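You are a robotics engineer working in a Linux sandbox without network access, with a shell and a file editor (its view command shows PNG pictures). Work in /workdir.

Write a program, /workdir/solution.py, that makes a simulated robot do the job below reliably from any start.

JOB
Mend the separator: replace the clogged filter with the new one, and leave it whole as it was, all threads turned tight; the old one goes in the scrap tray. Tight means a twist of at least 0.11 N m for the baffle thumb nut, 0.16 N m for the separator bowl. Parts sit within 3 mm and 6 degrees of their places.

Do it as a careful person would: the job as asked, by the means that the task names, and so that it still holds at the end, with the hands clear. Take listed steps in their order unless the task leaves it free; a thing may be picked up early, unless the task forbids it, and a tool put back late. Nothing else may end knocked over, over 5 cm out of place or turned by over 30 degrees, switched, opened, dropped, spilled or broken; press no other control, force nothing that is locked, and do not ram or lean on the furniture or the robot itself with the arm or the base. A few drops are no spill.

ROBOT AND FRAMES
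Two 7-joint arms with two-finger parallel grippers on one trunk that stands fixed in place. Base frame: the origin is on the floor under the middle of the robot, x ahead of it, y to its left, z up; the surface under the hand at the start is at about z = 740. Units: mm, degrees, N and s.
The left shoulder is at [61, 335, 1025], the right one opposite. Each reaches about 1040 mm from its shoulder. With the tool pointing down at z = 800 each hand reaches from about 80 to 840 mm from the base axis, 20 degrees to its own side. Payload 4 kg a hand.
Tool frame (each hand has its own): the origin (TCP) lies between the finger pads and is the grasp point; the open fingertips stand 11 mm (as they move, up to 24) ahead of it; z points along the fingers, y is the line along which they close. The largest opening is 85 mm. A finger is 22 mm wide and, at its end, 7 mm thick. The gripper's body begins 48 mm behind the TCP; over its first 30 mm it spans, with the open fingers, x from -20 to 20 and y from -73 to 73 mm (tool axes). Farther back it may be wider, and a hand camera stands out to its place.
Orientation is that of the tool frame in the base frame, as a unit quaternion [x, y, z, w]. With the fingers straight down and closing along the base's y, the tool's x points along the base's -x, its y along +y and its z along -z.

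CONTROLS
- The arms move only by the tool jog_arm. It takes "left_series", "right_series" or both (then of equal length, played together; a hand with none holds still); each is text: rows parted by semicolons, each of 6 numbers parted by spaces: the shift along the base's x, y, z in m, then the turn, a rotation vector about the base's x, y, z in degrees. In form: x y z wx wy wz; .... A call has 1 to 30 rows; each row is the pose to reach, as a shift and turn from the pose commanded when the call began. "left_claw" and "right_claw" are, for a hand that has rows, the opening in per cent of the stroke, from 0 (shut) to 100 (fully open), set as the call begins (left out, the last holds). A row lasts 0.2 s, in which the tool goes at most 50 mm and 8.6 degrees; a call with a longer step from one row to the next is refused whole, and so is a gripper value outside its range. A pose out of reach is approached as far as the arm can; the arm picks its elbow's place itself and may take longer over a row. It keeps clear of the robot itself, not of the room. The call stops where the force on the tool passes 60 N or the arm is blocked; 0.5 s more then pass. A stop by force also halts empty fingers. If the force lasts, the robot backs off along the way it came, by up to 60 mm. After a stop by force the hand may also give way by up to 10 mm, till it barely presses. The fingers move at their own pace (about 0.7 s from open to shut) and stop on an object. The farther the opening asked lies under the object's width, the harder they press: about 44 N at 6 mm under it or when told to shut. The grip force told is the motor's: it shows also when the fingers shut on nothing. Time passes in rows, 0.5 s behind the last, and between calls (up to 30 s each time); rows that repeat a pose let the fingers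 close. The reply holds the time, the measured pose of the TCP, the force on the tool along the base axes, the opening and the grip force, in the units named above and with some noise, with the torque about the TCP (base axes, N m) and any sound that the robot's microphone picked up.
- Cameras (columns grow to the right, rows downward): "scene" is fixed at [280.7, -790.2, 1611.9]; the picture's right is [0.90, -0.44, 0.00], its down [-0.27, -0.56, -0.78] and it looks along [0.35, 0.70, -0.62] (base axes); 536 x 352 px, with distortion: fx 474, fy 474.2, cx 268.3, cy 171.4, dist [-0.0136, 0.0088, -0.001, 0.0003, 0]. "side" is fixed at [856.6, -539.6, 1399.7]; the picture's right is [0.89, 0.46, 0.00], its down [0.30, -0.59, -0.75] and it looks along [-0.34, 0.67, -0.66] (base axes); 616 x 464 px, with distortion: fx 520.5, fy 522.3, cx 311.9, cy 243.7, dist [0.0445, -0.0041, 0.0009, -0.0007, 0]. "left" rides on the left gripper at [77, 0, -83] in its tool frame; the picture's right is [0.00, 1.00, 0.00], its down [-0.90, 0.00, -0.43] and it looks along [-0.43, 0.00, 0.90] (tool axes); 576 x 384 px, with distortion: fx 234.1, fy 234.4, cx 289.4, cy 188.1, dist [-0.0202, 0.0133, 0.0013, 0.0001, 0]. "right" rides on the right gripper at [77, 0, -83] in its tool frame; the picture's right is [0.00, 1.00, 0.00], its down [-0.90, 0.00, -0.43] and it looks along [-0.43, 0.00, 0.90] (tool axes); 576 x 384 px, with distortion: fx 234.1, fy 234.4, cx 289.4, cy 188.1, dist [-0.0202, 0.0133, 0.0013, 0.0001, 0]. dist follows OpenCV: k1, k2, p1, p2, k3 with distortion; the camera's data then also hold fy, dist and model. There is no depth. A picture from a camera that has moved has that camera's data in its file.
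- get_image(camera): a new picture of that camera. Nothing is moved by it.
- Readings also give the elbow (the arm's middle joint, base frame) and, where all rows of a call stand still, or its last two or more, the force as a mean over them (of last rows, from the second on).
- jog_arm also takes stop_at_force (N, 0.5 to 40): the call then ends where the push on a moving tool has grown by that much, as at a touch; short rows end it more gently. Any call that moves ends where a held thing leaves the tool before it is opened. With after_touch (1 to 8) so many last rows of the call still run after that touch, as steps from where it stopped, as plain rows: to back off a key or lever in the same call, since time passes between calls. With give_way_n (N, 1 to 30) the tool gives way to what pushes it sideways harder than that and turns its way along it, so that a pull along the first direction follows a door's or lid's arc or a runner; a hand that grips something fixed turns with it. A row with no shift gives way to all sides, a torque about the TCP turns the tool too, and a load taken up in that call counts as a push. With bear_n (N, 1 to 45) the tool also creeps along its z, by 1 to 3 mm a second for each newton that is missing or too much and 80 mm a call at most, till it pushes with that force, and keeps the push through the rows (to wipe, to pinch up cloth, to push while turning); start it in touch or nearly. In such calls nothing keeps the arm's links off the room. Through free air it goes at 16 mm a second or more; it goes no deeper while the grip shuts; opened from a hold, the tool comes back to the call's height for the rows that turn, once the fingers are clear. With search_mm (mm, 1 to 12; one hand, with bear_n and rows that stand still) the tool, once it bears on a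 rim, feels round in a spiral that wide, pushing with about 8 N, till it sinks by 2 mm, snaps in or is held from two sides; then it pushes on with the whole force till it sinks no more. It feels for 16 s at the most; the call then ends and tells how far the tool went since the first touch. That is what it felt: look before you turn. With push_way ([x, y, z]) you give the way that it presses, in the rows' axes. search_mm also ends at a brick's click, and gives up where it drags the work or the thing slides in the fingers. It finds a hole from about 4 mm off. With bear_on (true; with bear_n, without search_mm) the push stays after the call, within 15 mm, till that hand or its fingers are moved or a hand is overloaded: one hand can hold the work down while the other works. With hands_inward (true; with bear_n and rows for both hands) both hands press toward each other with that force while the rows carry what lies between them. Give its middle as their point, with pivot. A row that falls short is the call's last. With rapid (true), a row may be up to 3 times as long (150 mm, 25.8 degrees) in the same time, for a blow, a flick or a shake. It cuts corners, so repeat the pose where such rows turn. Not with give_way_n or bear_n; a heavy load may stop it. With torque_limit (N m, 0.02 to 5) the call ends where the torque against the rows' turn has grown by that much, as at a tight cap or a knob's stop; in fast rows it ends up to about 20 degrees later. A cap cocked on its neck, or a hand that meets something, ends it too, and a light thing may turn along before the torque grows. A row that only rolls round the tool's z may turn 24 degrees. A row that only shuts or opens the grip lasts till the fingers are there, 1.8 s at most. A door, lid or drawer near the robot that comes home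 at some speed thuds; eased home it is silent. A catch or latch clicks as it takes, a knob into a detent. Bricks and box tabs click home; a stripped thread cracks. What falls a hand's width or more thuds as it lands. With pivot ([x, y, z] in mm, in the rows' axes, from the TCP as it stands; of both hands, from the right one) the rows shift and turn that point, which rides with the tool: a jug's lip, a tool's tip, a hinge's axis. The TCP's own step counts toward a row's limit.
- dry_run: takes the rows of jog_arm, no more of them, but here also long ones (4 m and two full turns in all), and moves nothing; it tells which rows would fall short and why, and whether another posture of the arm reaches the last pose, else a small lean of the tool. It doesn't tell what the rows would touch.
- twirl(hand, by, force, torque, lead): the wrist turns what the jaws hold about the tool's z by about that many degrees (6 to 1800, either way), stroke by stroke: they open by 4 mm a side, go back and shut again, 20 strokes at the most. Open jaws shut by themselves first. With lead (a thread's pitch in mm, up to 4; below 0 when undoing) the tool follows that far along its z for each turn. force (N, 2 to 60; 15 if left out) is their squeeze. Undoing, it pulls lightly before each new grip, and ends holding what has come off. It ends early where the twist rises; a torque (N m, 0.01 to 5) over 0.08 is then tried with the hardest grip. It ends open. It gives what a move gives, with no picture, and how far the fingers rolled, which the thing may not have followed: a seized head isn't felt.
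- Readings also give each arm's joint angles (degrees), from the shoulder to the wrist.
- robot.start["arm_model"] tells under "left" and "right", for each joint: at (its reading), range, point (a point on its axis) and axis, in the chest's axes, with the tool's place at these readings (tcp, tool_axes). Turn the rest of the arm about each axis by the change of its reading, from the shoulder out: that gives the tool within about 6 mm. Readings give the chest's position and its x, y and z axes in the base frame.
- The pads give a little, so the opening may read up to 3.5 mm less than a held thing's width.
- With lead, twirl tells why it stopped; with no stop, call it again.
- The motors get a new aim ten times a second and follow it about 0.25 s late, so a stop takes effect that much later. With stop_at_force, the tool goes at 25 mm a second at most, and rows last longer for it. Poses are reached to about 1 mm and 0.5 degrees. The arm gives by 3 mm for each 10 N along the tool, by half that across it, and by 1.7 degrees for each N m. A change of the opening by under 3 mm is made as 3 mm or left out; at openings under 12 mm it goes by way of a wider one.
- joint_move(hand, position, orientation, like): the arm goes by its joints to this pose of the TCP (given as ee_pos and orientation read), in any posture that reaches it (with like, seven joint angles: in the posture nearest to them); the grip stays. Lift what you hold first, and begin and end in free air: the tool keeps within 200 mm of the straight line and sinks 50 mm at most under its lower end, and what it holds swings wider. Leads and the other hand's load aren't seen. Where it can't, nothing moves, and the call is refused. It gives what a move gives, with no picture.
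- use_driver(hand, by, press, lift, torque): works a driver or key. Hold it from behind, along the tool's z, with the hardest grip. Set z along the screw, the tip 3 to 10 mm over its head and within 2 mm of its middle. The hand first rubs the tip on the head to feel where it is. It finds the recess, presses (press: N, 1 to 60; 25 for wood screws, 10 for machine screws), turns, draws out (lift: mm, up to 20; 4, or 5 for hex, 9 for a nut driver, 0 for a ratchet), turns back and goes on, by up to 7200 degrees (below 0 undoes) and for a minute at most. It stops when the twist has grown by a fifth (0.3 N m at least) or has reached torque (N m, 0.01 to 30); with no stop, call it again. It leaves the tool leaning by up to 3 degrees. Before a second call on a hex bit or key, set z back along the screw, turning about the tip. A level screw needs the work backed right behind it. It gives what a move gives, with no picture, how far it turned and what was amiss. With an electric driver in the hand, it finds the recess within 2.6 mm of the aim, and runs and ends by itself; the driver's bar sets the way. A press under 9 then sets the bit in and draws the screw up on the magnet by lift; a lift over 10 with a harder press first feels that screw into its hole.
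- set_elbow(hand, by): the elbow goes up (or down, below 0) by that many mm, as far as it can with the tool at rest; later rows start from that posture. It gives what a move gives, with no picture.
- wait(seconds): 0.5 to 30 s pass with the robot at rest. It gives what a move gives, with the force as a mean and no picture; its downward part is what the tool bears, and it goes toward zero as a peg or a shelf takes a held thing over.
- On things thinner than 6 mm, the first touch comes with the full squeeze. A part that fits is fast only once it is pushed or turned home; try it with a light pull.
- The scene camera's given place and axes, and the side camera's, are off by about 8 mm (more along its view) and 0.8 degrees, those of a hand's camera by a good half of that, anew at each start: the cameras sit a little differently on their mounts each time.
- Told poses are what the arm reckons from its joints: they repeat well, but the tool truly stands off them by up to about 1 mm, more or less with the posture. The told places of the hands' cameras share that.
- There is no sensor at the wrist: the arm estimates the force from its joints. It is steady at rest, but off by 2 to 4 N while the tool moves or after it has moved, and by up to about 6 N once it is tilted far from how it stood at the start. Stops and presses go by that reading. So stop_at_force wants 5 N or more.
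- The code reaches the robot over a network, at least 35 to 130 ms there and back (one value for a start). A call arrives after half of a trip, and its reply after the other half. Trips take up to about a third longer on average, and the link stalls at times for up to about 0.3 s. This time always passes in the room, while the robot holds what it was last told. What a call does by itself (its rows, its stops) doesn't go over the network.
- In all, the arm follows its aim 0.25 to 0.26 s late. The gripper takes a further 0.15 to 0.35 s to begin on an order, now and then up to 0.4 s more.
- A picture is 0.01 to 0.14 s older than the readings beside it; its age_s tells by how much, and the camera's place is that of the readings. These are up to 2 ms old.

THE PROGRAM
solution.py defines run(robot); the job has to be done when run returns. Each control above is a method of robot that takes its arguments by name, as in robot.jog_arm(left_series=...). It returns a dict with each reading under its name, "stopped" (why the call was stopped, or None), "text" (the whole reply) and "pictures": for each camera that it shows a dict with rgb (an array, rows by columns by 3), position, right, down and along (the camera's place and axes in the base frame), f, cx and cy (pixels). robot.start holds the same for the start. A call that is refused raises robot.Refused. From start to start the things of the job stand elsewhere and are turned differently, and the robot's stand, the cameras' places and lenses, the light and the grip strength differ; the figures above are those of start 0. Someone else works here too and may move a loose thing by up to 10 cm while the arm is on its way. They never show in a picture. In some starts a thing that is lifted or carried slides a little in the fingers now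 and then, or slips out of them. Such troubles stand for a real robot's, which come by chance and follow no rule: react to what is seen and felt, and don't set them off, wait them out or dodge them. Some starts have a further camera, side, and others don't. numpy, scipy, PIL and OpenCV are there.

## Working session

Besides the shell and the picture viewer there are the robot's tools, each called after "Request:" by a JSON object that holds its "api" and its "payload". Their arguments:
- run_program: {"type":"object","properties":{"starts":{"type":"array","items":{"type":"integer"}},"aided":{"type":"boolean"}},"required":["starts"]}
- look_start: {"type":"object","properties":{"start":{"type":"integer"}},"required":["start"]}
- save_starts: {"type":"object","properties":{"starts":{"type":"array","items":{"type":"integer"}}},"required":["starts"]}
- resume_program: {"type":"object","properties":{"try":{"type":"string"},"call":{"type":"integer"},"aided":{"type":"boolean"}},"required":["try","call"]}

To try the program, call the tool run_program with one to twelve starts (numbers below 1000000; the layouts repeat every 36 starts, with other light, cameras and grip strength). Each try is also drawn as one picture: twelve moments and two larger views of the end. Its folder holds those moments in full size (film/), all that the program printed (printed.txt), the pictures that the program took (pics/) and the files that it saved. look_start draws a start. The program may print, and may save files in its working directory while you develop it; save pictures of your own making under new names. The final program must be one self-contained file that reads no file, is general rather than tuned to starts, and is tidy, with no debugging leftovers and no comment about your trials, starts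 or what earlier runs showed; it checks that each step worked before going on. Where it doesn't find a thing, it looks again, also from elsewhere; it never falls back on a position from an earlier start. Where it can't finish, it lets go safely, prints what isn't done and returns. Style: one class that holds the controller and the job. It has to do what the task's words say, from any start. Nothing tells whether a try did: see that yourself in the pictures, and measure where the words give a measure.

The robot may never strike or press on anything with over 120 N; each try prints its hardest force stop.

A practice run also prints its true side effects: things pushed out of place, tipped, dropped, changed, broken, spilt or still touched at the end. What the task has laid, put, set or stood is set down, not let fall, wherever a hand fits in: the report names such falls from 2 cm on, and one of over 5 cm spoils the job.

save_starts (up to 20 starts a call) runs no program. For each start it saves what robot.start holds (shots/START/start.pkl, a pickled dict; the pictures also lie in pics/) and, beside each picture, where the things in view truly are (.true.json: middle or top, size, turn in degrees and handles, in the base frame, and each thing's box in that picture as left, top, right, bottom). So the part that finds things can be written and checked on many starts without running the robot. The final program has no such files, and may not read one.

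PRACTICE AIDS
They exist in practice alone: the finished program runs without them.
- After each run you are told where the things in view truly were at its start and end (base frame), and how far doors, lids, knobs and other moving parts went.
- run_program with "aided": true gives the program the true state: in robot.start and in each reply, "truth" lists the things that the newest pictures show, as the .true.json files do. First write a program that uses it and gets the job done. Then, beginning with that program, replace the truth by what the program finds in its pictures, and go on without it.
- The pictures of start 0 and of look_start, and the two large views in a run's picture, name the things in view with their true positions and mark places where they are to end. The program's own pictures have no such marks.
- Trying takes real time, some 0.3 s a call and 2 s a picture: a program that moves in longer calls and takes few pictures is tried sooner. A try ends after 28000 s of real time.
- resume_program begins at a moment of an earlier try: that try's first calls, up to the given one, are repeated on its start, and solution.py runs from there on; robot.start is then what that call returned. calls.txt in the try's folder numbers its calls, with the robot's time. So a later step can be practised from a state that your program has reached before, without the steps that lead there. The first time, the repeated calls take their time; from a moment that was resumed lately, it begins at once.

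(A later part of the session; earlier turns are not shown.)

Request:
{"api": "run_program", "payload": {"starts": [100,101,102,103,104,105,106,107,108,109,110,111]}}

```text
start 100: the program ran to its end; ended at 782 s after 451 calls; force stops 0; side effects: none; picture: runs/027_start100/film.png
truly, at the start (base frame, mm): new filter middle [651.0, -220.0, 761.0], turned 175.0 degrees; baffle thumb nut middle [615.0, 0.0, 826.0], turned -90.0 degrees; separator bowl middle [615.0, 0.0, 820.0], turned -90.0 degrees; clogged filter middle [615.0, 0.0, 807.0], turned -90.0 degrees; trap scrap top [615.0, 230.0, 752.0], turned -90.0 degrees; scrap tray middle [615.0, 230.0, 759.0], turned -90.0 degrees; separator head middle [615.0, 0.0, 790.0], turned -90.0 degrees; separator project board middle [605.0, 0.0, 752.0], turned -90.0 degrees
truly, at the end (base frame, mm): new filter middle [615.0, 0.0, 807.0], turned -154.0 degrees; baffle thumb nut middle [615.0, 1.0, 826.0], turned 108.0 degrees; separator bowl middle [615.0, 1.0, 820.0], turned 84.0 degrees; clogged filter middle [618.0, 231.0, 765.0], turned -120.0 degrees; trap scrap top [616.0, 231.0, 752.0], turned -90.0 degrees; separator head middle [615.0, 1.0, 790.0], turned -89.0 degrees; separator project board middle [605.0, 1.0, 752.0], turned -90.0 degrees; scrap tray middle [616.0, 231.0, 759.0], turned -90.0 degrees; separator leaflet middle [877.0, -26.0, 873.0], turned -92.0 degrees
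The filter is replaced; the nut and the bowl are tight.

start 101: the program ran to its end; ended at 827 s after 460 calls; force stops 0; side effects: none; picture: runs/027_start101/film.png
truly, at the start (base frame, mm): new filter middle [794.0, -113.0, 761.0], turned 90.0 degrees; baffle thumb nut middle [715.0, -100.0, 826.0], turned -90.0 degrees; separator bowl middle [715.0, -100.0, 820.0], turned -90.0 degrees; clogged filter middle [715.0, -100.0, 807.0], turned -90.0 degrees; trap scrap top [715.0, 130.0, 752.0], turned -90.0 degrees; scrap tray middle [715.0, 130.0, 759.0], turned -90.0 degrees; separator head middle [715.0, -100.0, 790.0], turned -90.0 degrees; separator project board middle [705.0, -100.0, 752.0], turned -90.0 degrees
truly, at the end (base frame, mm): new filter middle [714.0, -99.0, 807.0], turned 90.0 degrees; baffle thumb nut middle [715.0, -99.0, 826.0], turned 124.0 degrees; separator bowl middle [715.0, -99.0, 820.0], turned 94.0 degrees; clogged filter middle [720.0, 135.0, 765.0], turned -110.0 degrees; trap scrap top [715.0, 131.0, 752.0], turned -90.0 degrees; separator head middle [715.0, -99.0, 790.0], turned -89.0 degrees; separator project board middle [705.0, -99.0, 752.0], turned -90.0 degrees; scrap tray middle [715.0, 131.0, 759.0], turned -90.0 degrees; separator leaflet middle [982.0, -130.0, 873.0], turned -94.0 degrees
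The filter is replaced; the nut and the bowl are tight.

start 102: the program ran to its end; ended at 784 s after 443 calls; force stops 0; side effects: none; picture: runs/027_start102/film.png
truly, at the start (base frame, mm): new filter middle [689.0, -47.0, 761.0], turned 104.0 degrees; baffle thumb nut middle [615.0, 50.0, 826.0], turned -90.0 degrees; separator bowl middle [615.0, 50.0, 820.0], turned -90.0 degrees; clogged filter middle [615.0, 50.0, 807.0], turned -90.0 degrees; trap scrap top [615.0, 280.0, 752.0], turned -90.0 degrees; scrap tray middle [615.0, 280.0, 759.0], turned -90.0 degrees; separator head middle [615.0, 50.0, 790.0], turned -90.0 degrees; separator project board middle [605.0, 50.0, 752.0], turned -90.0 degrees
truly, at the end (base frame, mm): new filter middle [615.0, 50.0, 807.0], turned 104.0 degrees; baffle thumb nut middle [615.0, 50.0, 826.0], turned -66.0 degrees; separator bowl middle [615.0, 50.0, 820.0], turned 84.0 degrees; clogged filter middle [615.0, 272.0, 765.0], turned -119.0 degrees; trap scrap top [615.0, 280.0, 752.0], turned -90.0 degrees; separator head middle [615.0, 50.0, 790.0], turned -89.0 degrees; separator project board middle [605.0, 50.0, 752.0], turned -90.0 degrees; scrap tray middle [615.0, 280.0, 759.0], turned -90.0 degrees; separator leaflet middle [884.0, 60.0, 873.0], turned -90.0 degrees
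The filter is replaced; the nut and the bowl are tight.

start 103: the program ran to its end; ended at 827 s after 465 calls; force stops 0; side effects: none; picture: runs/027_start103/film.png
truly, at the start (base frame, mm): new filter middle [797.0, -170.0, 761.0], turned 163.0 degrees; baffle thumb nut middle [715.0, -100.0, 826.0], turned -90.0 degrees; separator bowl middle [715.0, -100.0, 820.0], turned -90.0 degrees; clogged filter middle [715.0, -100.0, 807.0], turned -90.0 degrees; trap scrap top [715.0, 130.0, 752.0], turned -90.0 degrees; separator head middle [715.0, -100.0, 790.0], turned -90.0 degrees; separator project board middle [705.0, -100.0, 752.0], turned -90.0 degrees; scrap tray middle [715.0, 130.0, 759.0], turned -90.0 degrees
truly, at the end (base frame, mm): new filter middle [715.0, -99.0, 807.0], turned -179.0 degrees; baffle thumb nut middle [715.0, -99.0, 826.0], turned -54.0 degrees; separator bowl middle [715.0, -99.0, 820.0], turned 116.0 degrees; clogged filter middle [718.0, 133.0, 765.0], turned -121.0 degrees; trap scrap top [715.0, 131.0, 752.0], turned -90.0 degrees; separator head middle [715.0, -99.0, 790.0], turned -89.0 degrees; separator project board middle [705.0, -99.0, 752.0], turned -90.0 degrees; scrap tray middle [715.0, 131.0, 759.0], turned -90.0 degrees; separator leaflet middle [992.0, -44.0, 873.0], turned -89.0 degrees
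The filter is replaced; the nut and the bowl are tight.

start 104: the program ran to its end; ended at 815 s after 452 calls; force stops 0; side effects: none; picture: runs/027_start104/film.png
truly, at the start (base frame, mm): new filter middle [636.0, -232.0, 761.0], turned -115.0 degrees; baffle thumb nut middle [615.0, -50.0, 826.0], turned -90.0 degrees; separator bowl middle [615.0, -50.0, 820.0], turned -90.0 degrees; clogged filter middle [615.0, -50.0, 807.0], turned -90.0 degrees; trap scrap top [615.0, 180.0, 752.0], turned -90.0 degrees; scrap tray middle [615.0, 180.0, 759.0], turned -90.0 degrees; separator head middle [615.0, -50.0, 790.0], turned -90.0 degrees; separator project board middle [605.0, -50.0, 752.0], turned -90.0 degrees
truly, at the end (base frame, mm): new filter middle [614.0, -50.0, 807.0], turned -100.0 degrees; baffle thumb nut middle [615.0, -50.0, 826.0], turned -162.0 degrees; separator bowl middle [615.0, -50.0, 820.0], turned 150.0 degrees; clogged filter middle [624.0, 179.0, 765.0], turned -104.0 degrees; trap scrap top [615.0, 180.0, 752.0], turned -90.0 degrees; separator head middle [615.0, -50.0, 790.0], turned -89.0 degrees; separator project board middle [605.0, -50.0, 752.0], turned -90.0 degrees; scrap tray middle [615.0, 180.0, 759.0], turned -90.0 degrees; separator leaflet middle [877.0, -4.0, 873.0], turned -88.0 degrees
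The filter is replaced; the nut and the bowl are tight.

start 105: the program ran to its end; ended at 762 s after 452 calls; force stops 0; side effects: none; picture: runs/027_start105/film.png
truly, at the start (base frame, mm): new filter middle [623.0, -209.0, 761.0], turned 77.0 degrees; baffle thumb nut middle [615.0, -150.0, 826.0], turned -90.0 degrees; separator bowl middle [615.0, -150.0, 820.0], turned -90.0 degrees; clogged filter middle [615.0, -150.0, 807.0], turned -90.0 degrees; trap scrap top [615.0, 80.0, 752.0], turned -90.0 degrees; scrap tray middle [615.0, 80.0, 759.0], turned -90.0 degrees; separator head middle [615.0, -150.0, 790.0], turned -90.0 degrees; separator project board middle [605.0, -150.0, 752.0], turned -90.0 degrees
truly, at the end (base frame, mm): new filter middle [616.0, -150.0, 807.0], turned 77.0 degrees; baffle thumb nut middle [616.0, -150.0, 826.0], turned -119.0 degrees; separator bowl middle [616.0, -150.0, 820.0], turned 109.0 degrees; clogged filter middle [616.0, 80.0, 765.0], turned -119.0 degrees; trap scrap top [616.0, 80.0, 752.0], turned -90.0 degrees; separator head middle [616.0, -150.0, 790.0], turned -89.0 degrees; separator project board middle [606.0, -150.0, 752.0], turned -90.0 degrees; scrap tray middle [616.0, 80.0, 759.0], turned -90.0 degrees; separator leaflet middle [882.0, -164.0, 873.0], turned -91.0 degrees
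The filter is replaced; the nut and the bowl are tight.

start 106: the program ran to its end; ended at 764 s after 439 calls; force stops 0; side effects: none; picture: runs/027_start106/film.png
truly, at the start (base frame, mm): new filter middle [628.0, -265.0, 761.0], turned 148.0 degrees; baffle thumb nut middle [615.0, -50.0, 826.0], turned -90.0 degrees; separator bowl middle [615.0, -50.0, 820.0], turned -90.0 degrees; clogged filter middle [615.0, -50.0, 807.0], turned -90.0 degrees; trap scrap top [615.0, 180.0, 752.0], turned -90.0 degrees; scrap tray middle [615.0, 180.0, 759.0], turned -90.0 degrees; separator head middle [615.0, -50.0, 790.0], turned -90.0 degrees; separator project board middle [605.0, -50.0, 752.0], turned -90.0 degrees; separator leaflet middle [886.0, 34.0, 873.0], turned -89.0 degrees
truly, at the end (base frame, mm): new filter middle [614.0, -50.0, 807.0], turned 165.0 degrees; baffle thumb nut middle [615.0, -50.0, 826.0], turned 33.0 degrees; separator bowl middle [615.0, -50.0, 820.0], turned -14.0 degrees; clogged filter middle [619.0, 181.0, 765.0], turned -154.0 degrees; trap scrap top [615.0, 180.0, 752.0], turned -90.0 degrees; separator head middle [615.0, -50.0, 790.0], turned -89.0 degrees; separator project board middle [605.0, -50.0, 752.0], turned -90.0 degrees; scrap tray middle [615.0, 180.0, 759.0], turned -90.0 degrees; separator leaflet middle [886.0, 34.0, 873.0], turned -89.0 degrees
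The filter is replaced; the nut and the bowl are tight.

start 107: the program ran to its end; ended at 790 s after 432 calls; force stops 0; side effects: none; picture: runs/027_start107/film.png
truly, at the start (base frame, mm): new filter middle [728.0, -71.0, 761.0], turned -169.0 degrees; baffle thumb nut middle [715.0, 50.0, 826.0], turned -90.0 degrees; separator bowl middle [715.0, 50.0, 820.0], turned -90.0 degrees; clogged filter middle [715.0, 50.0, 807.0], turned -90.0 degrees; trap scrap top [715.0, 280.0, 752.0], turned -90.0 degrees; scrap tray middle [715.0, 280.0, 759.0], turned -90.0 degrees; separator head middle [715.0, 50.0, 790.0], turned -90.0 degrees; separator project board middle [705.0, 50.0, 752.0], turned -90.0 degrees
truly, at the end (base frame, mm): new filter middle [715.0, 50.0, 807.0], turned -167.0 degrees; baffle thumb nut middle [715.0, 50.0, 826.0], turned -92.0 degrees; separator bowl middle [715.0, 50.0, 820.0], turned 16.0 degrees; clogged filter middle [713.0, 274.0, 765.0], turned -120.0 degrees; trap scrap top [715.0, 280.0, 752.0], turned -90.0 degrees; separator head middle [715.0, 50.0, 790.0], turned -89.0 degrees; separator project board middle [705.0, 50.0, 752.0], turned -90.0 degrees; scrap tray middle [715.0, 280.0, 759.0], turned -90.0 degrees; separator leaflet middle [973.0, 65.0, 873.0], turned -89.0 degrees
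The filter is replaced; the nut and the bowl are tight.

start 108: the program ran to its end; ended at 777 s after 425 calls; force stops 0; side effects: none; picture: runs/027_start108/film.png
truly, at the start (base frame, mm): new filter middle [693.0, -164.0, 761.0], turned 58.0 degrees; baffle thumb nut middle [665.0, -50.0, 826.0], turned -90.0 degrees; separator bowl middle [665.0, -50.0, 820.0], turned -90.0 degrees; clogged filter middle [665.0, -50.0, 807.0], turned -90.0 degrees; trap scrap top [665.0, 180.0, 752.0], turned -90.0 degrees; scrap tray middle [665.0, 180.0, 759.0], turned -90.0 degrees; separator head middle [665.0, -50.0, 790.0], turned -90.0 degrees; separator project board middle [655.0, -50.0, 752.0], turned -90.0 degrees
truly, at the end (base frame, mm): new filter middle [666.0, -50.0, 807.0], turned 74.0 degrees; baffle thumb nut middle [666.0, -50.0, 826.0], turned -147.0 degrees; separator bowl middle [666.0, -50.0, 820.0], turned -176.0 degrees; clogged filter middle [679.0, 181.0, 765.0], turned -120.0 degrees; trap scrap top [666.0, 180.0, 752.0], turned -90.0 degrees; separator head middle [666.0, -50.0, 790.0], turned -89.0 degrees; separator project board middle [656.0, -50.0, 752.0], turned -90.0 degrees; scrap tray middle [666.0, 180.0, 759.0], turned -90.0 degrees; separator leaflet middle [933.0, -11.0, 873.0], turned -86.0 degrees
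The filter is replaced; the nut and the bowl are tight.

start 109: the program ran to its end; ended at 799 s after 456 calls; force stops 0; side effects: none; picture: runs/027_start109/film.png
truly, at the start (base frame, mm): new filter middle [645.0, -240.0, 761.0], turned -147.0 degrees; baffle thumb nut middle [665.0, -150.0, 826.0], turned -90.0 degrees; separator bowl middle [665.0, -150.0, 820.0], turned -90.0 degrees; clogged filter middle [665.0, -150.0, 807.0], turned -90.0 degrees; trap scrap top [665.0, 80.0, 752.0], turned -90.0 degrees; scrap tray middle [665.0, 80.0, 759.0], turned -90.0 degrees; separator head middle [665.0, -150.0, 790.0], turned -90.0 degrees; separator project board middle [655.0, -150.0, 752.0], turned -90.0 degrees
truly, at the end (base frame, mm): new filter middle [664.0, -149.0, 807.0], turned -147.0 degrees; baffle thumb nut middle [665.0, -149.0, 826.0], turned -172.0 degrees; separator bowl middle [665.0, -149.0, 820.0], turned 92.0 degrees; clogged filter middle [664.0, 80.0, 765.0], turned -91.0 degrees; trap scrap top [665.0, 81.0, 752.0], turned -90.0 degrees; separator head middle [665.0, -149.0, 790.0], turned -89.0 degrees; separator project board middle [655.0, -149.0, 752.0], turned -90.0 degrees; scrap tray middle [665.0, 81.0, 759.0], turned -90.0 degrees; separator leaflet middle [948.0, -168.0, 873.0], turned -90.0 degrees
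The filter is replaced; the nut and the bowl are tight.

start 110: the program ran to its end; ended at 770 s after 441 calls; force stops 0; side effects: none; picture: runs/027_start110/film.png
truly, at the start (base frame, mm): new filter middle [699.0, -308.0, 761.0], turned -21.0 degrees; baffle thumb nut middle [715.0, -100.0, 826.0], turned -90.0 degrees; separator bowl middle [715.0, -100.0, 820.0], turned -90.0 degrees; clogged filter middle [715.0, -100.0, 807.0], turned -90.0 degrees; trap scrap top [715.0, 130.0, 752.0], turned -90.0 degrees; separator head middle [715.0, -100.0, 790.0], turned -90.0 degrees; separator project board middle [705.0, -100.0, 752.0], turned -90.0 degrees; scrap tray middle [715.0, 130.0, 759.0], turned -90.0 degrees
truly, at the end (base frame, mm): new filter middle [716.0, -99.0, 807.0], turned -13.0 degrees; baffle thumb nut middle [716.0, -100.0, 826.0], turned -94.0 degrees; separator bowl middle [716.0, -100.0, 820.0], turned 56.0 degrees; clogged filter middle [720.0, 132.0, 765.0], turned -120.0 degrees; trap scrap top [715.0, 131.0, 752.0], turned -90.0 degrees; separator head middle [716.0, -100.0, 790.0], turned -89.0 degrees; separator project board middle [706.0, -100.0, 752.0], turned -90.0 degrees; scrap tray middle [715.0, 131.0, 759.0], turned -90.0 degrees; separator leaflet middle [975.0, -118.0, 873.0], turned -89.0 degrees
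The filter is replaced; the nut and the bowl are tight.

start 111: the program ran to its end; ended at 771 s after 432 calls; force stops 0; side effects: none; picture: runs/027_start111/film.png
truly, at the start (base frame, mm): new filter middle [748.0, -313.0, 761.0], turned 71.0 degrees; baffle thumb nut middle [715.0, -150.0, 826.0], turned -90.0 degrees; separator bowl middle [715.0, -150.0, 820.0], turned -90.0 degrees; clogged filter middle [715.0, -150.0, 807.0], turned -90.0 degrees; trap scrap top [715.0, 80.0, 752.0], turned -90.0 degrees; separator head middle [715.0, -150.0, 790.0], turned -90.0 degrees; separator project board middle [705.0, -150.0, 752.0], turned -90.0 degrees; scrap tray middle [715.0, 80.0, 759.0], turned -90.0 degrees
truly, at the end (base frame, mm): new filter middle [715.0, -150.0, 807.0], turned 87.0 degrees; baffle thumb nut middle [716.0, -150.0, 826.0], turned -89.0 degrees; separator bowl middle [716.0, -150.0, 820.0], turned 118.0 degrees; clogged filter middle [718.0, 80.0, 765.0], turned -120.0 degrees; trap scrap top [716.0, 80.0, 752.0], turned -90.0 degrees; separator head middle [716.0, -150.0, 790.0], turned -89.0 degrees; separator project board middle [706.0, -150.0, 752.0], turned -90.0 degrees; scrap tray middle [716.0, 80.0, 759.0], turned -90.0 degrees; separator leaflet middle [982.0, -136.0, 873.0], turned -90.0 degrees
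The filter is replaced; the nut and the bowl are tight.
```

View /workdir/runs/027_start107/film.png

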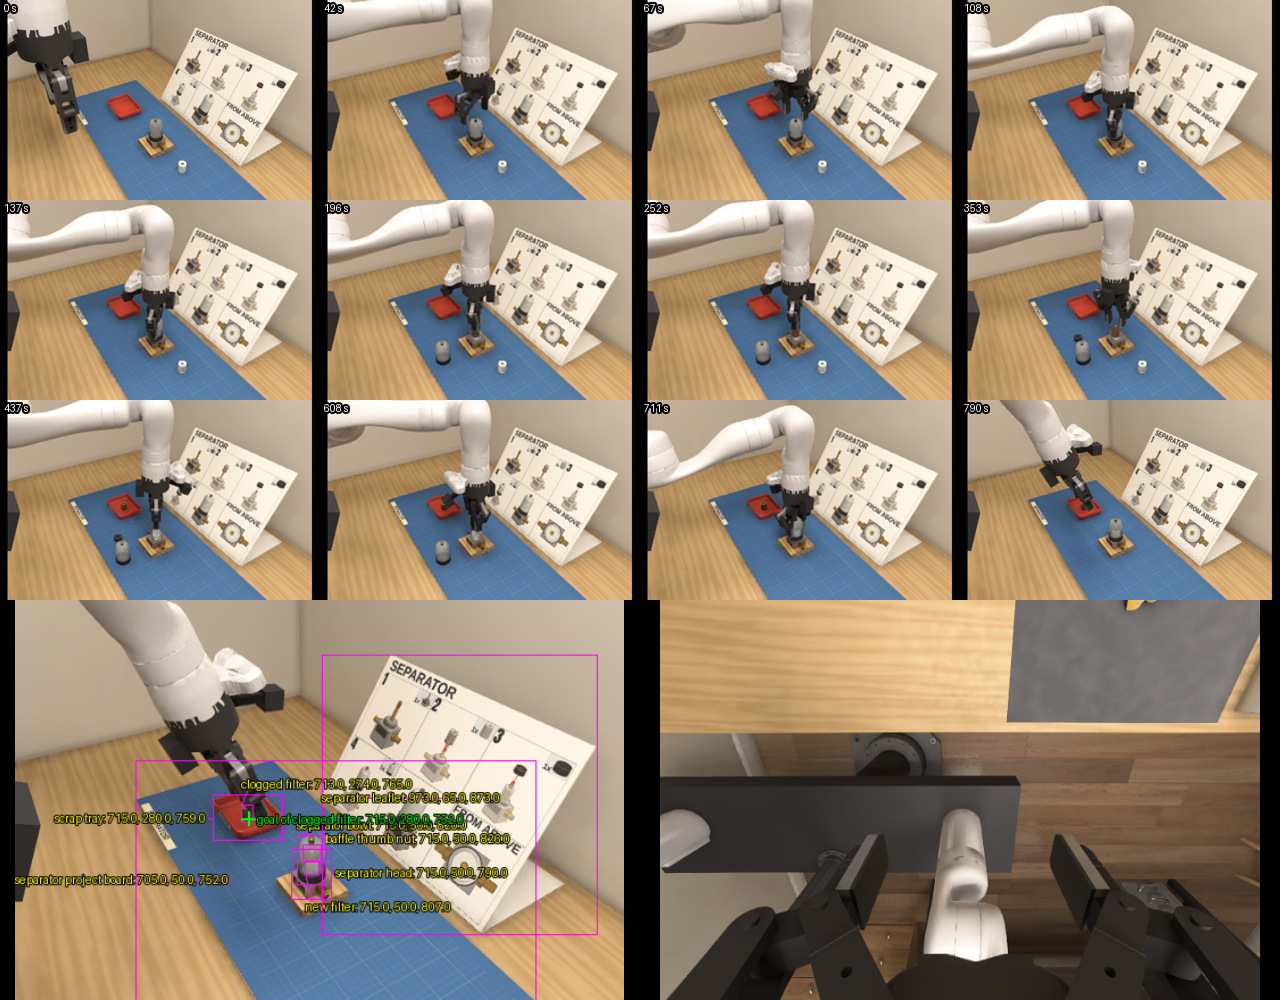

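Request:
{"api": "run_program", "payload": {"starts": [112,113,114,115,116,117,118,119,120,121,122,123]}}

```text
start 112: the program ran to its end; ended at 783 s after 466 calls; force stops 0; side effects: none; picture: runs/028_start112/film.png
truly, at the start (base frame, mm): new filter middle [682.0, -142.0, 761.0], turned 15.0 degrees; baffle thumb nut middle [615.0, -100.0, 826.0], turned -90.0 degrees; separator bowl middle [615.0, -100.0, 820.0], turned -90.0 degrees; clogged filter middle [615.0, -100.0, 807.0], turned -90.0 degrees; trap scrap top [615.0, 130.0, 752.0], turned -90.0 degrees; scrap tray middle [615.0, 130.0, 759.0], turned -90.0 degrees; separator head middle [615.0, -100.0, 790.0], turned -90.0 degrees; separator project board middle [605.0, -100.0, 752.0], turned -90.0 degrees
truly, at the end (base frame, mm): new filter middle [615.0, -100.0, 807.0], turned 30.0 degrees; baffle thumb nut middle [615.0, -100.0, 826.0], turned -124.0 degrees; separator bowl middle [615.0, -100.0, 820.0], turned 143.0 degrees; clogged filter middle [614.0, 129.0, 765.0], turned -119.0 degrees; trap scrap top [615.0, 130.0, 752.0], turned -90.0 degrees; separator head middle [615.0, -100.0, 790.0], turned -89.0 degrees; separator project board middle [605.0, -100.0, 752.0], turned -90.0 degrees; scrap tray middle [615.0, 130.0, 759.0], turned -90.0 degrees; separator leaflet middle [893.0, -151.0, 873.0], turned -90.0 degrees
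The filter is replaced; the nut and the bowl are tight.

start 113: the program ran to its end; ended at 781 s after 450 calls; force stops 0; side effects: none; picture: runs/028_start113/film.png
truly, at the start (base frame, mm): new filter middle [714.0, 50.0, 761.0], turned -77.0 degrees; baffle thumb nut middle [615.0, 50.0, 826.0], turned -90.0 degrees; separator bowl middle [615.0, 50.0, 820.0], turned -90.0 degrees; clogged filter middle [615.0, 50.0, 807.0], turned -90.0 degrees; trap scrap top [615.0, 280.0, 752.0], turned -90.0 degrees; separator head middle [615.0, 50.0, 790.0], turned -90.0 degrees; separator project board middle [605.0, 50.0, 752.0], turned -90.0 degrees; scrap tray middle [615.0, 280.0, 759.0], turned -90.0 degrees; separator leaflet middle [882.0, 48.0, 873.0], turned -90.0 degrees
truly, at the end (base frame, mm): new filter middle [615.0, 50.0, 807.0], turned -77.0 degrees; baffle thumb nut middle [615.0, 50.0, 826.0], turned -111.0 degrees; separator bowl middle [615.0, 50.0, 820.0], turned -35.0 degrees; clogged filter middle [614.0, 273.0, 765.0], turned -119.0 degrees; trap scrap top [615.0, 280.0, 752.0], turned -90.0 degrees; separator head middle [615.0, 50.0, 790.0], turned -89.0 degrees; separator project board middle [605.0, 50.0, 752.0], turned -90.0 degrees; scrap tray middle [615.0, 280.0, 759.0], turned -90.0 degrees; separator leaflet middle [882.0, 48.0, 873.0], turned -90.0 degrees
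The filter is replaced; the nut and the bowl are tight.

start 114: the program ran to its end; ended at 772 s after 431 calls; force stops 0; side effects: none; picture: runs/028_start114/film.png
truly, at the start (base frame, mm): new filter middle [767.0, -262.0, 761.0], turned 150.0 degrees; baffle thumb nut middle [715.0, -100.0, 826.0], turned -90.0 degrees; separator bowl middle [715.0, -100.0, 820.0], turned -90.0 degrees; clogged filter middle [715.0, -100.0, 807.0], turned -90.0 degrees; trap scrap top [715.0, 130.0, 752.0], turned -90.0 degrees; scrap tray middle [715.0, 130.0, 759.0], turned -90.0 degrees; separator head middle [715.0, -100.0, 790.0], turned -90.0 degrees; separator project board middle [705.0, -100.0, 752.0], turned -90.0 degrees
truly, at the end (base frame, mm): new filter middle [716.0, -99.0, 807.0], turned 165.0 degrees; baffle thumb nut middle [716.0, -99.0, 826.0], turned -102.0 degrees; separator bowl middle [716.0, -99.0, 820.0], turned 59.0 degrees; clogged filter middle [720.0, 134.0, 765.0], turned -120.0 degrees; trap scrap top [716.0, 131.0, 752.0], turned -90.0 degrees; separator head middle [716.0, -99.0, 790.0], turned -89.0 degrees; separator project board middle [706.0, -99.0, 752.0], turned -90.0 degrees; scrap tray middle [716.0, 131.0, 759.0], turned -90.0 degrees; separator leaflet middle [984.0, -85.0, 873.0], turned -88.0 degrees
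The filter is replaced; the nut and the bowl are tight.

start 115: the program ran to its end; ended at 762 s after 444 calls; force stops 0; side effects: none; picture: runs/028_start115/film.png
truly, at the start (base frame, mm): new filter middle [677.0, -14.0, 761.0], turned 134.0 degrees; baffle thumb nut middle [615.0, 0.0, 826.0], turned -90.0 degrees; separator bowl middle [615.0, 0.0, 820.0], turned -90.0 degrees; clogged filter middle [615.0, 0.0, 807.0], turned -90.0 degrees; trap scrap top [615.0, 230.0, 752.0], turned -90.0 degrees; scrap tray middle [615.0, 230.0, 759.0], turned -90.0 degrees; separator head middle [615.0, 0.0, 790.0], turned -90.0 degrees; separator project board middle [605.0, 0.0, 752.0], turned -90.0 degrees
truly, at the end (base frame, mm): new filter middle [614.0, -1.0, 807.0], turned 135.0 degrees; baffle thumb nut middle [614.0, 0.0, 826.0], turned -110.0 degrees; separator bowl middle [614.0, 0.0, 820.0], turned 103.0 degrees; clogged filter middle [624.0, 233.0, 765.0], turned -105.0 degrees; trap scrap top [615.0, 231.0, 752.0], turned -90.0 degrees; separator head middle [614.0, 0.0, 790.0], turned -89.0 degrees; separator project board middle [604.0, 0.0, 752.0], turned -90.0 degrees; scrap tray middle [615.0, 231.0, 759.0], turned -90.0 degrees; separator leaflet middle [891.0, 0.0, 873.0], turned -88.0 degrees
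The filter is replaced; the nut and the bowl are tight.

start 116: the program ran to its end; ended at 810 s after 467 calls; force stops 0; side effects: none; picture: runs/028_start116/film.png
truly, at the start (base frame, mm): new filter middle [672.0, -27.0, 761.0], turned 80.0 degrees; baffle thumb nut middle [715.0, -100.0, 826.0], turned -90.0 degrees; separator bowl middle [715.0, -100.0, 820.0], turned -90.0 degrees; clogged filter middle [715.0, -100.0, 807.0], turned -90.0 degrees; trap scrap top [715.0, 130.0, 752.0], turned -90.0 degrees; separator head middle [715.0, -100.0, 790.0], turned -90.0 degrees; separator project board middle [705.0, -100.0, 752.0], turned -90.0 degrees; scrap tray middle [715.0, 130.0, 759.0], turned -90.0 degrees
truly, at the end (base frame, mm): new filter middle [716.0, -100.0, 807.0], turned 80.0 degrees; baffle thumb nut middle [715.0, -99.0, 826.0], turned -71.0 degrees; separator bowl middle [715.0, -99.0, 820.0], turned 117.0 degrees; clogged filter middle [720.0, 135.0, 765.0], turned -118.0 degrees; trap scrap top [715.0, 131.0, 752.0], turned -90.0 degrees; separator head middle [715.0, -99.0, 790.0], turned -89.0 degrees; separator project board middle [705.0, -99.0, 752.0], turned -90.0 degrees; scrap tray middle [715.0, 131.0, 759.0], turned -90.0 degrees; separator leaflet middle [971.0, -137.0, 873.0], turned -91.0 degrees
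The filter is replaced; the nut and the bowl are tight.

start 117: the program ran to its end; ended at 813 s after 460 calls; force stops 0; side effects: none; picture: runs/028_start117/film.png
truly, at the start (base frame, mm): new filter middle [713.0, -155.0, 761.0], turned -108.0 degrees; baffle thumb nut middle [665.0, -50.0, 826.0], turned -90.0 degrees; separator bowl middle [665.0, -50.0, 820.0], turned -90.0 degrees; clogged filter middle [665.0, -50.0, 807.0], turned -90.0 degrees; trap scrap top [665.0, 180.0, 752.0], turned -90.0 degrees; scrap tray middle [665.0, 180.0, 759.0], turned -90.0 degrees; separator head middle [665.0, -50.0, 790.0], turned -90.0 degrees; separator project board middle [655.0, -50.0, 752.0], turned -90.0 degrees
truly, at the end (base frame, mm): new filter middle [666.0, -50.0, 807.0], turned -90.0 degrees; baffle thumb nut middle [666.0, -49.0, 826.0], turned 162.0 degrees; separator bowl middle [666.0, -49.0, 820.0], turned 158.0 degrees; clogged filter middle [671.0, 185.0, 765.0], turned -120.0 degrees; trap scrap top [665.0, 181.0, 752.0], turned -90.0 degrees; separator head middle [666.0, -49.0, 790.0], turned -89.0 degrees; separator project board middle [656.0, -49.0, 752.0], turned -90.0 degrees; scrap tray middle [665.0, 181.0, 759.0], turned -90.0 degrees; separator leaflet middle [936.0, -52.0, 873.0], turned -91.0 degrees
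The filter is replaced; the nut and the bowl are tight.

start 118: the program ran to its end; ended at 786 s after 437 calls; force stops 0; side effects: none; picture: runs/028_start118/film.png
truly, at the start (base frame, mm): new filter middle [699.0, -101.0, 761.0], turned -77.0 degrees; baffle thumb nut middle [615.0, 0.0, 826.0], turned -90.0 degrees; separator bowl middle [615.0, 0.0, 820.0], turned -90.0 degrees; clogged filter middle [615.0, 0.0, 807.0], turned -90.0 degrees; trap scrap top [615.0, 230.0, 752.0], turned -90.0 degrees; scrap tray middle [615.0, 230.0, 759.0], turned -90.0 degrees; separator head middle [615.0, 0.0, 790.0], turned -90.0 degrees; separator project board middle [605.0, 0.0, 752.0], turned -90.0 degrees; separator leaflet middle [888.0, 79.0, 873.0], turned -90.0 degrees
truly, at the end (base frame, mm): new filter middle [616.0, 1.0, 807.0], turned -77.0 degrees; baffle thumb nut middle [616.0, 0.0, 826.0], turned -147.0 degrees; separator bowl middle [616.0, 0.0, 820.0], turned 87.0 degrees; clogged filter middle [620.0, 231.0, 765.0], turned -104.0 degrees; trap scrap top [615.0, 231.0, 752.0], turned -90.0 degrees; separator head middle [616.0, 0.0, 790.0], turned -89.0 degrees; separator project board middle [606.0, 0.0, 752.0], turned -90.0 degrees; scrap tray middle [615.0, 231.0, 759.0], turned -90.0 degrees; separator leaflet middle [888.0, 79.0, 873.0], turned -90.0 degrees
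The filter is replaced; the nut and the bowl are tight.

start 119: the program ran to its end; ended at 796 s after 429 calls; force stops 0; side effects: none; picture: runs/028_start119/film.png
truly, at the start (base frame, mm): new filter middle [737.0, -242.0, 761.0], turned -40.0 degrees; baffle thumb nut middle [715.0, -100.0, 826.0], turned -90.0 degrees; separator bowl middle [715.0, -100.0, 820.0], turned -90.0 degrees; clogged filter middle [715.0, -100.0, 807.0], turned -90.0 degrees; trap scrap top [715.0, 130.0, 752.0], turned -90.0 degrees; scrap tray middle [715.0, 130.0, 759.0], turned -90.0 degrees; separator head middle [715.0, -100.0, 790.0], turned -90.0 degrees; separator project board middle [705.0, -100.0, 752.0], turned -90.0 degrees
truly, at the end (base frame, mm): new filter middle [716.0, -99.0, 807.0], turned -26.0 degrees; baffle thumb nut middle [716.0, -100.0, 826.0], turned -127.0 degrees; separator bowl middle [716.0, -100.0, 820.0], turned 84.0 degrees; clogged filter middle [722.0, 133.0, 765.0], turned -119.0 degrees; trap scrap top [716.0, 131.0, 752.0], turned -90.0 degrees; separator head middle [716.0, -100.0, 790.0], turned -90.0 degrees; separator project board middle [706.0, -100.0, 752.0], turned -90.0 degrees; scrap tray middle [716.0, 131.0, 759.0], turned -90.0 degrees; separator leaflet middle [996.0, -109.0, 873.0], turned -91.0 degrees
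The filter is replaced; the nut and the bowl are tight.

start 120: the program ran to its end; ended at 794 s after 455 calls; force stops 0; side effects: none; picture: runs/028_start120/film.png
truly, at the start (base frame, mm): new filter middle [613.0, -34.0, 761.0], turned -51.0 degrees; baffle thumb nut middle [665.0, -100.0, 826.0], turned -90.0 degrees; separator bowl middle [665.0, -100.0, 820.0], turned -90.0 degrees; clogged filter middle [665.0, -100.0, 807.0], turned -90.0 degrees; trap scrap top [665.0, 130.0, 752.0], turned -90.0 degrees; scrap tray middle [665.0, 130.0, 759.0], turned -90.0 degrees; separator head middle [665.0, -100.0, 790.0], turned -90.0 degrees; separator project board middle [655.0, -100.0, 752.0], turned -90.0 degrees
truly, at the end (base frame, mm): new filter middle [666.0, -100.0, 807.0], turned -21.0 degrees; baffle thumb nut middle [666.0, -100.0, 826.0], turned -166.0 degrees; separator bowl middle [666.0, -100.0, 820.0], turned 36.0 degrees; clogged filter middle [676.0, 131.0, 765.0], turned -90.0 degrees; trap scrap top [666.0, 130.0, 752.0], turned -90.0 degrees; separator head middle [666.0, -100.0, 790.0], turned -89.0 degrees; separator project board middle [656.0, -100.0, 752.0], turned -90.0 degrees; scrap tray middle [666.0, 130.0, 759.0], turned -90.0 degrees; separator leaflet middle [927.0, -177.0, 873.0], turned -90.0 degrees
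The filter is replaced; the nut and the bowl are tight.

start 121: the program ran to its end; ended at 750 s after 424 calls; force stops 0; side effects: none; picture: runs/028_start121/film.png
truly, at the start (base frame, mm): new filter middle [674.0, -224.0, 761.0], turned 41.0 degrees; baffle thumb nut middle [665.0, -50.0, 826.0], turned -90.0 degrees; separator bowl middle [665.0, -50.0, 820.0], turned -90.0 degrees; clogged filter middle [665.0, -50.0, 807.0], turned -90.0 degrees; trap scrap top [665.0, 180.0, 752.0], turned -90.0 degrees; scrap tray middle [665.0, 180.0, 759.0], turned -90.0 degrees; separator head middle [665.0, -50.0, 790.0], turned -90.0 degrees; separator project board middle [655.0, -50.0, 752.0], turned -90.0 degrees
truly, at the end (base frame, mm): new filter middle [665.0, -50.0, 807.0], turned 61.0 degrees; baffle thumb nut middle [665.0, -50.0, 826.0], turned -140.0 degrees; separator bowl middle [665.0, -50.0, 820.0], turned 95.0 degrees; clogged filter middle [677.0, 182.0, 765.0], turned -87.0 degrees; trap scrap top [665.0, 180.0, 752.0], turned -90.0 degrees; separator head middle [665.0, -50.0, 790.0], turned -89.0 degrees; separator project board middle [655.0, -50.0, 752.0], turned -90.0 degrees; scrap tray middle [665.0, 180.0, 759.0], turned -90.0 degrees; separator leaflet middle [931.0, -79.0, 873.0], turned -88.0 degrees
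The filter is replaced; the nut and the bowl are tight.

start 122: the program ran to its end; ended at 783 s after 460 calls; force stops 0; side effects: none; picture: runs/028_start122/film.png
truly, at the start (base frame, mm): new filter middle [681.0, -140.0, 761.0], turned -153.0 degrees; baffle thumb nut middle [615.0, 0.0, 826.0], turned -90.0 degrees; separator bowl middle [615.0, 0.0, 820.0], turned -90.0 degrees; clogged filter middle [615.0, 0.0, 807.0], turned -90.0 degrees; trap scrap top [615.0, 230.0, 752.0], turned -90.0 degrees; scrap tray middle [615.0, 230.0, 759.0], turned -90.0 degrees; separator head middle [615.0, 0.0, 790.0], turned -90.0 degrees; separator project board middle [605.0, 0.0, 752.0], turned -90.0 degrees; separator leaflet middle [880.0, -56.0, 873.0], turned -92.0 degrees
truly, at the end (base frame, mm): new filter middle [614.0, 0.0, 807.0], turned -151.0 degrees; baffle thumb nut middle [615.0, 0.0, 826.0], turned -122.0 degrees; separator bowl middle [615.0, 0.0, 820.0], turned 111.0 degrees; clogged filter middle [618.0, 229.0, 765.0], turned -121.0 degrees; trap scrap top [615.0, 230.0, 752.0], turned -90.0 degrees; separator head middle [615.0, 0.0, 790.0], turned -89.0 degrees; separator project board middle [605.0, 0.0, 752.0], turned -90.0 degrees; scrap tray middle [615.0, 230.0, 759.0], turned -90.0 degrees; separator leaflet middle [880.0, -56.0, 873.0], turned -92.0 degrees
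The filter is replaced; the nut and the bowl are tight.

start 123: the program ran to its end; ended at 807 s after 487 calls; force stops 0; side effects: none; picture: runs/028_start123/film.png
truly, at the start (base frame, mm): new filter middle [638.0, -18.0, 761.0], turned 118.0 degrees; baffle thumb nut middle [665.0, -100.0, 826.0], turned -90.0 degrees; separator bowl middle [665.0, -100.0, 820.0], turned -90.0 degrees; clogged filter middle [665.0, -100.0, 807.0], turned -90.0 degrees; trap scrap top [665.0, 130.0, 752.0], turned -90.0 degrees; separator head middle [665.0, -100.0, 790.0], turned -90.0 degrees; separator project board middle [655.0, -100.0, 752.0], turned -90.0 degrees; scrap tray middle [665.0, 130.0, 759.0], turned -90.0 degrees
truly, at the end (base frame, mm): new filter middle [665.0, -100.0, 807.0], turned 148.0 degrees; baffle thumb nut middle [665.0, -100.0, 826.0], turned -157.0 degrees; separator bowl middle [665.0, -100.0, 820.0], turned 55.0 degrees; clogged filter middle [675.0, 132.0, 765.0], turned -90.0 degrees; trap scrap top [665.0, 131.0, 752.0], turned -90.0 degrees; separator head middle [665.0, -100.0, 790.0], turned -89.0 degrees; separator project board middle [655.0, -100.0, 752.0], turned -90.0 degrees; scrap tray middle [665.0, 131.0, 759.0], turned -90.0 degrees; separator leaflet middle [942.0, -82.0, 873.0], turned -92.0 degrees
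The filter is replaced; the nut and the bowl are tight.
```

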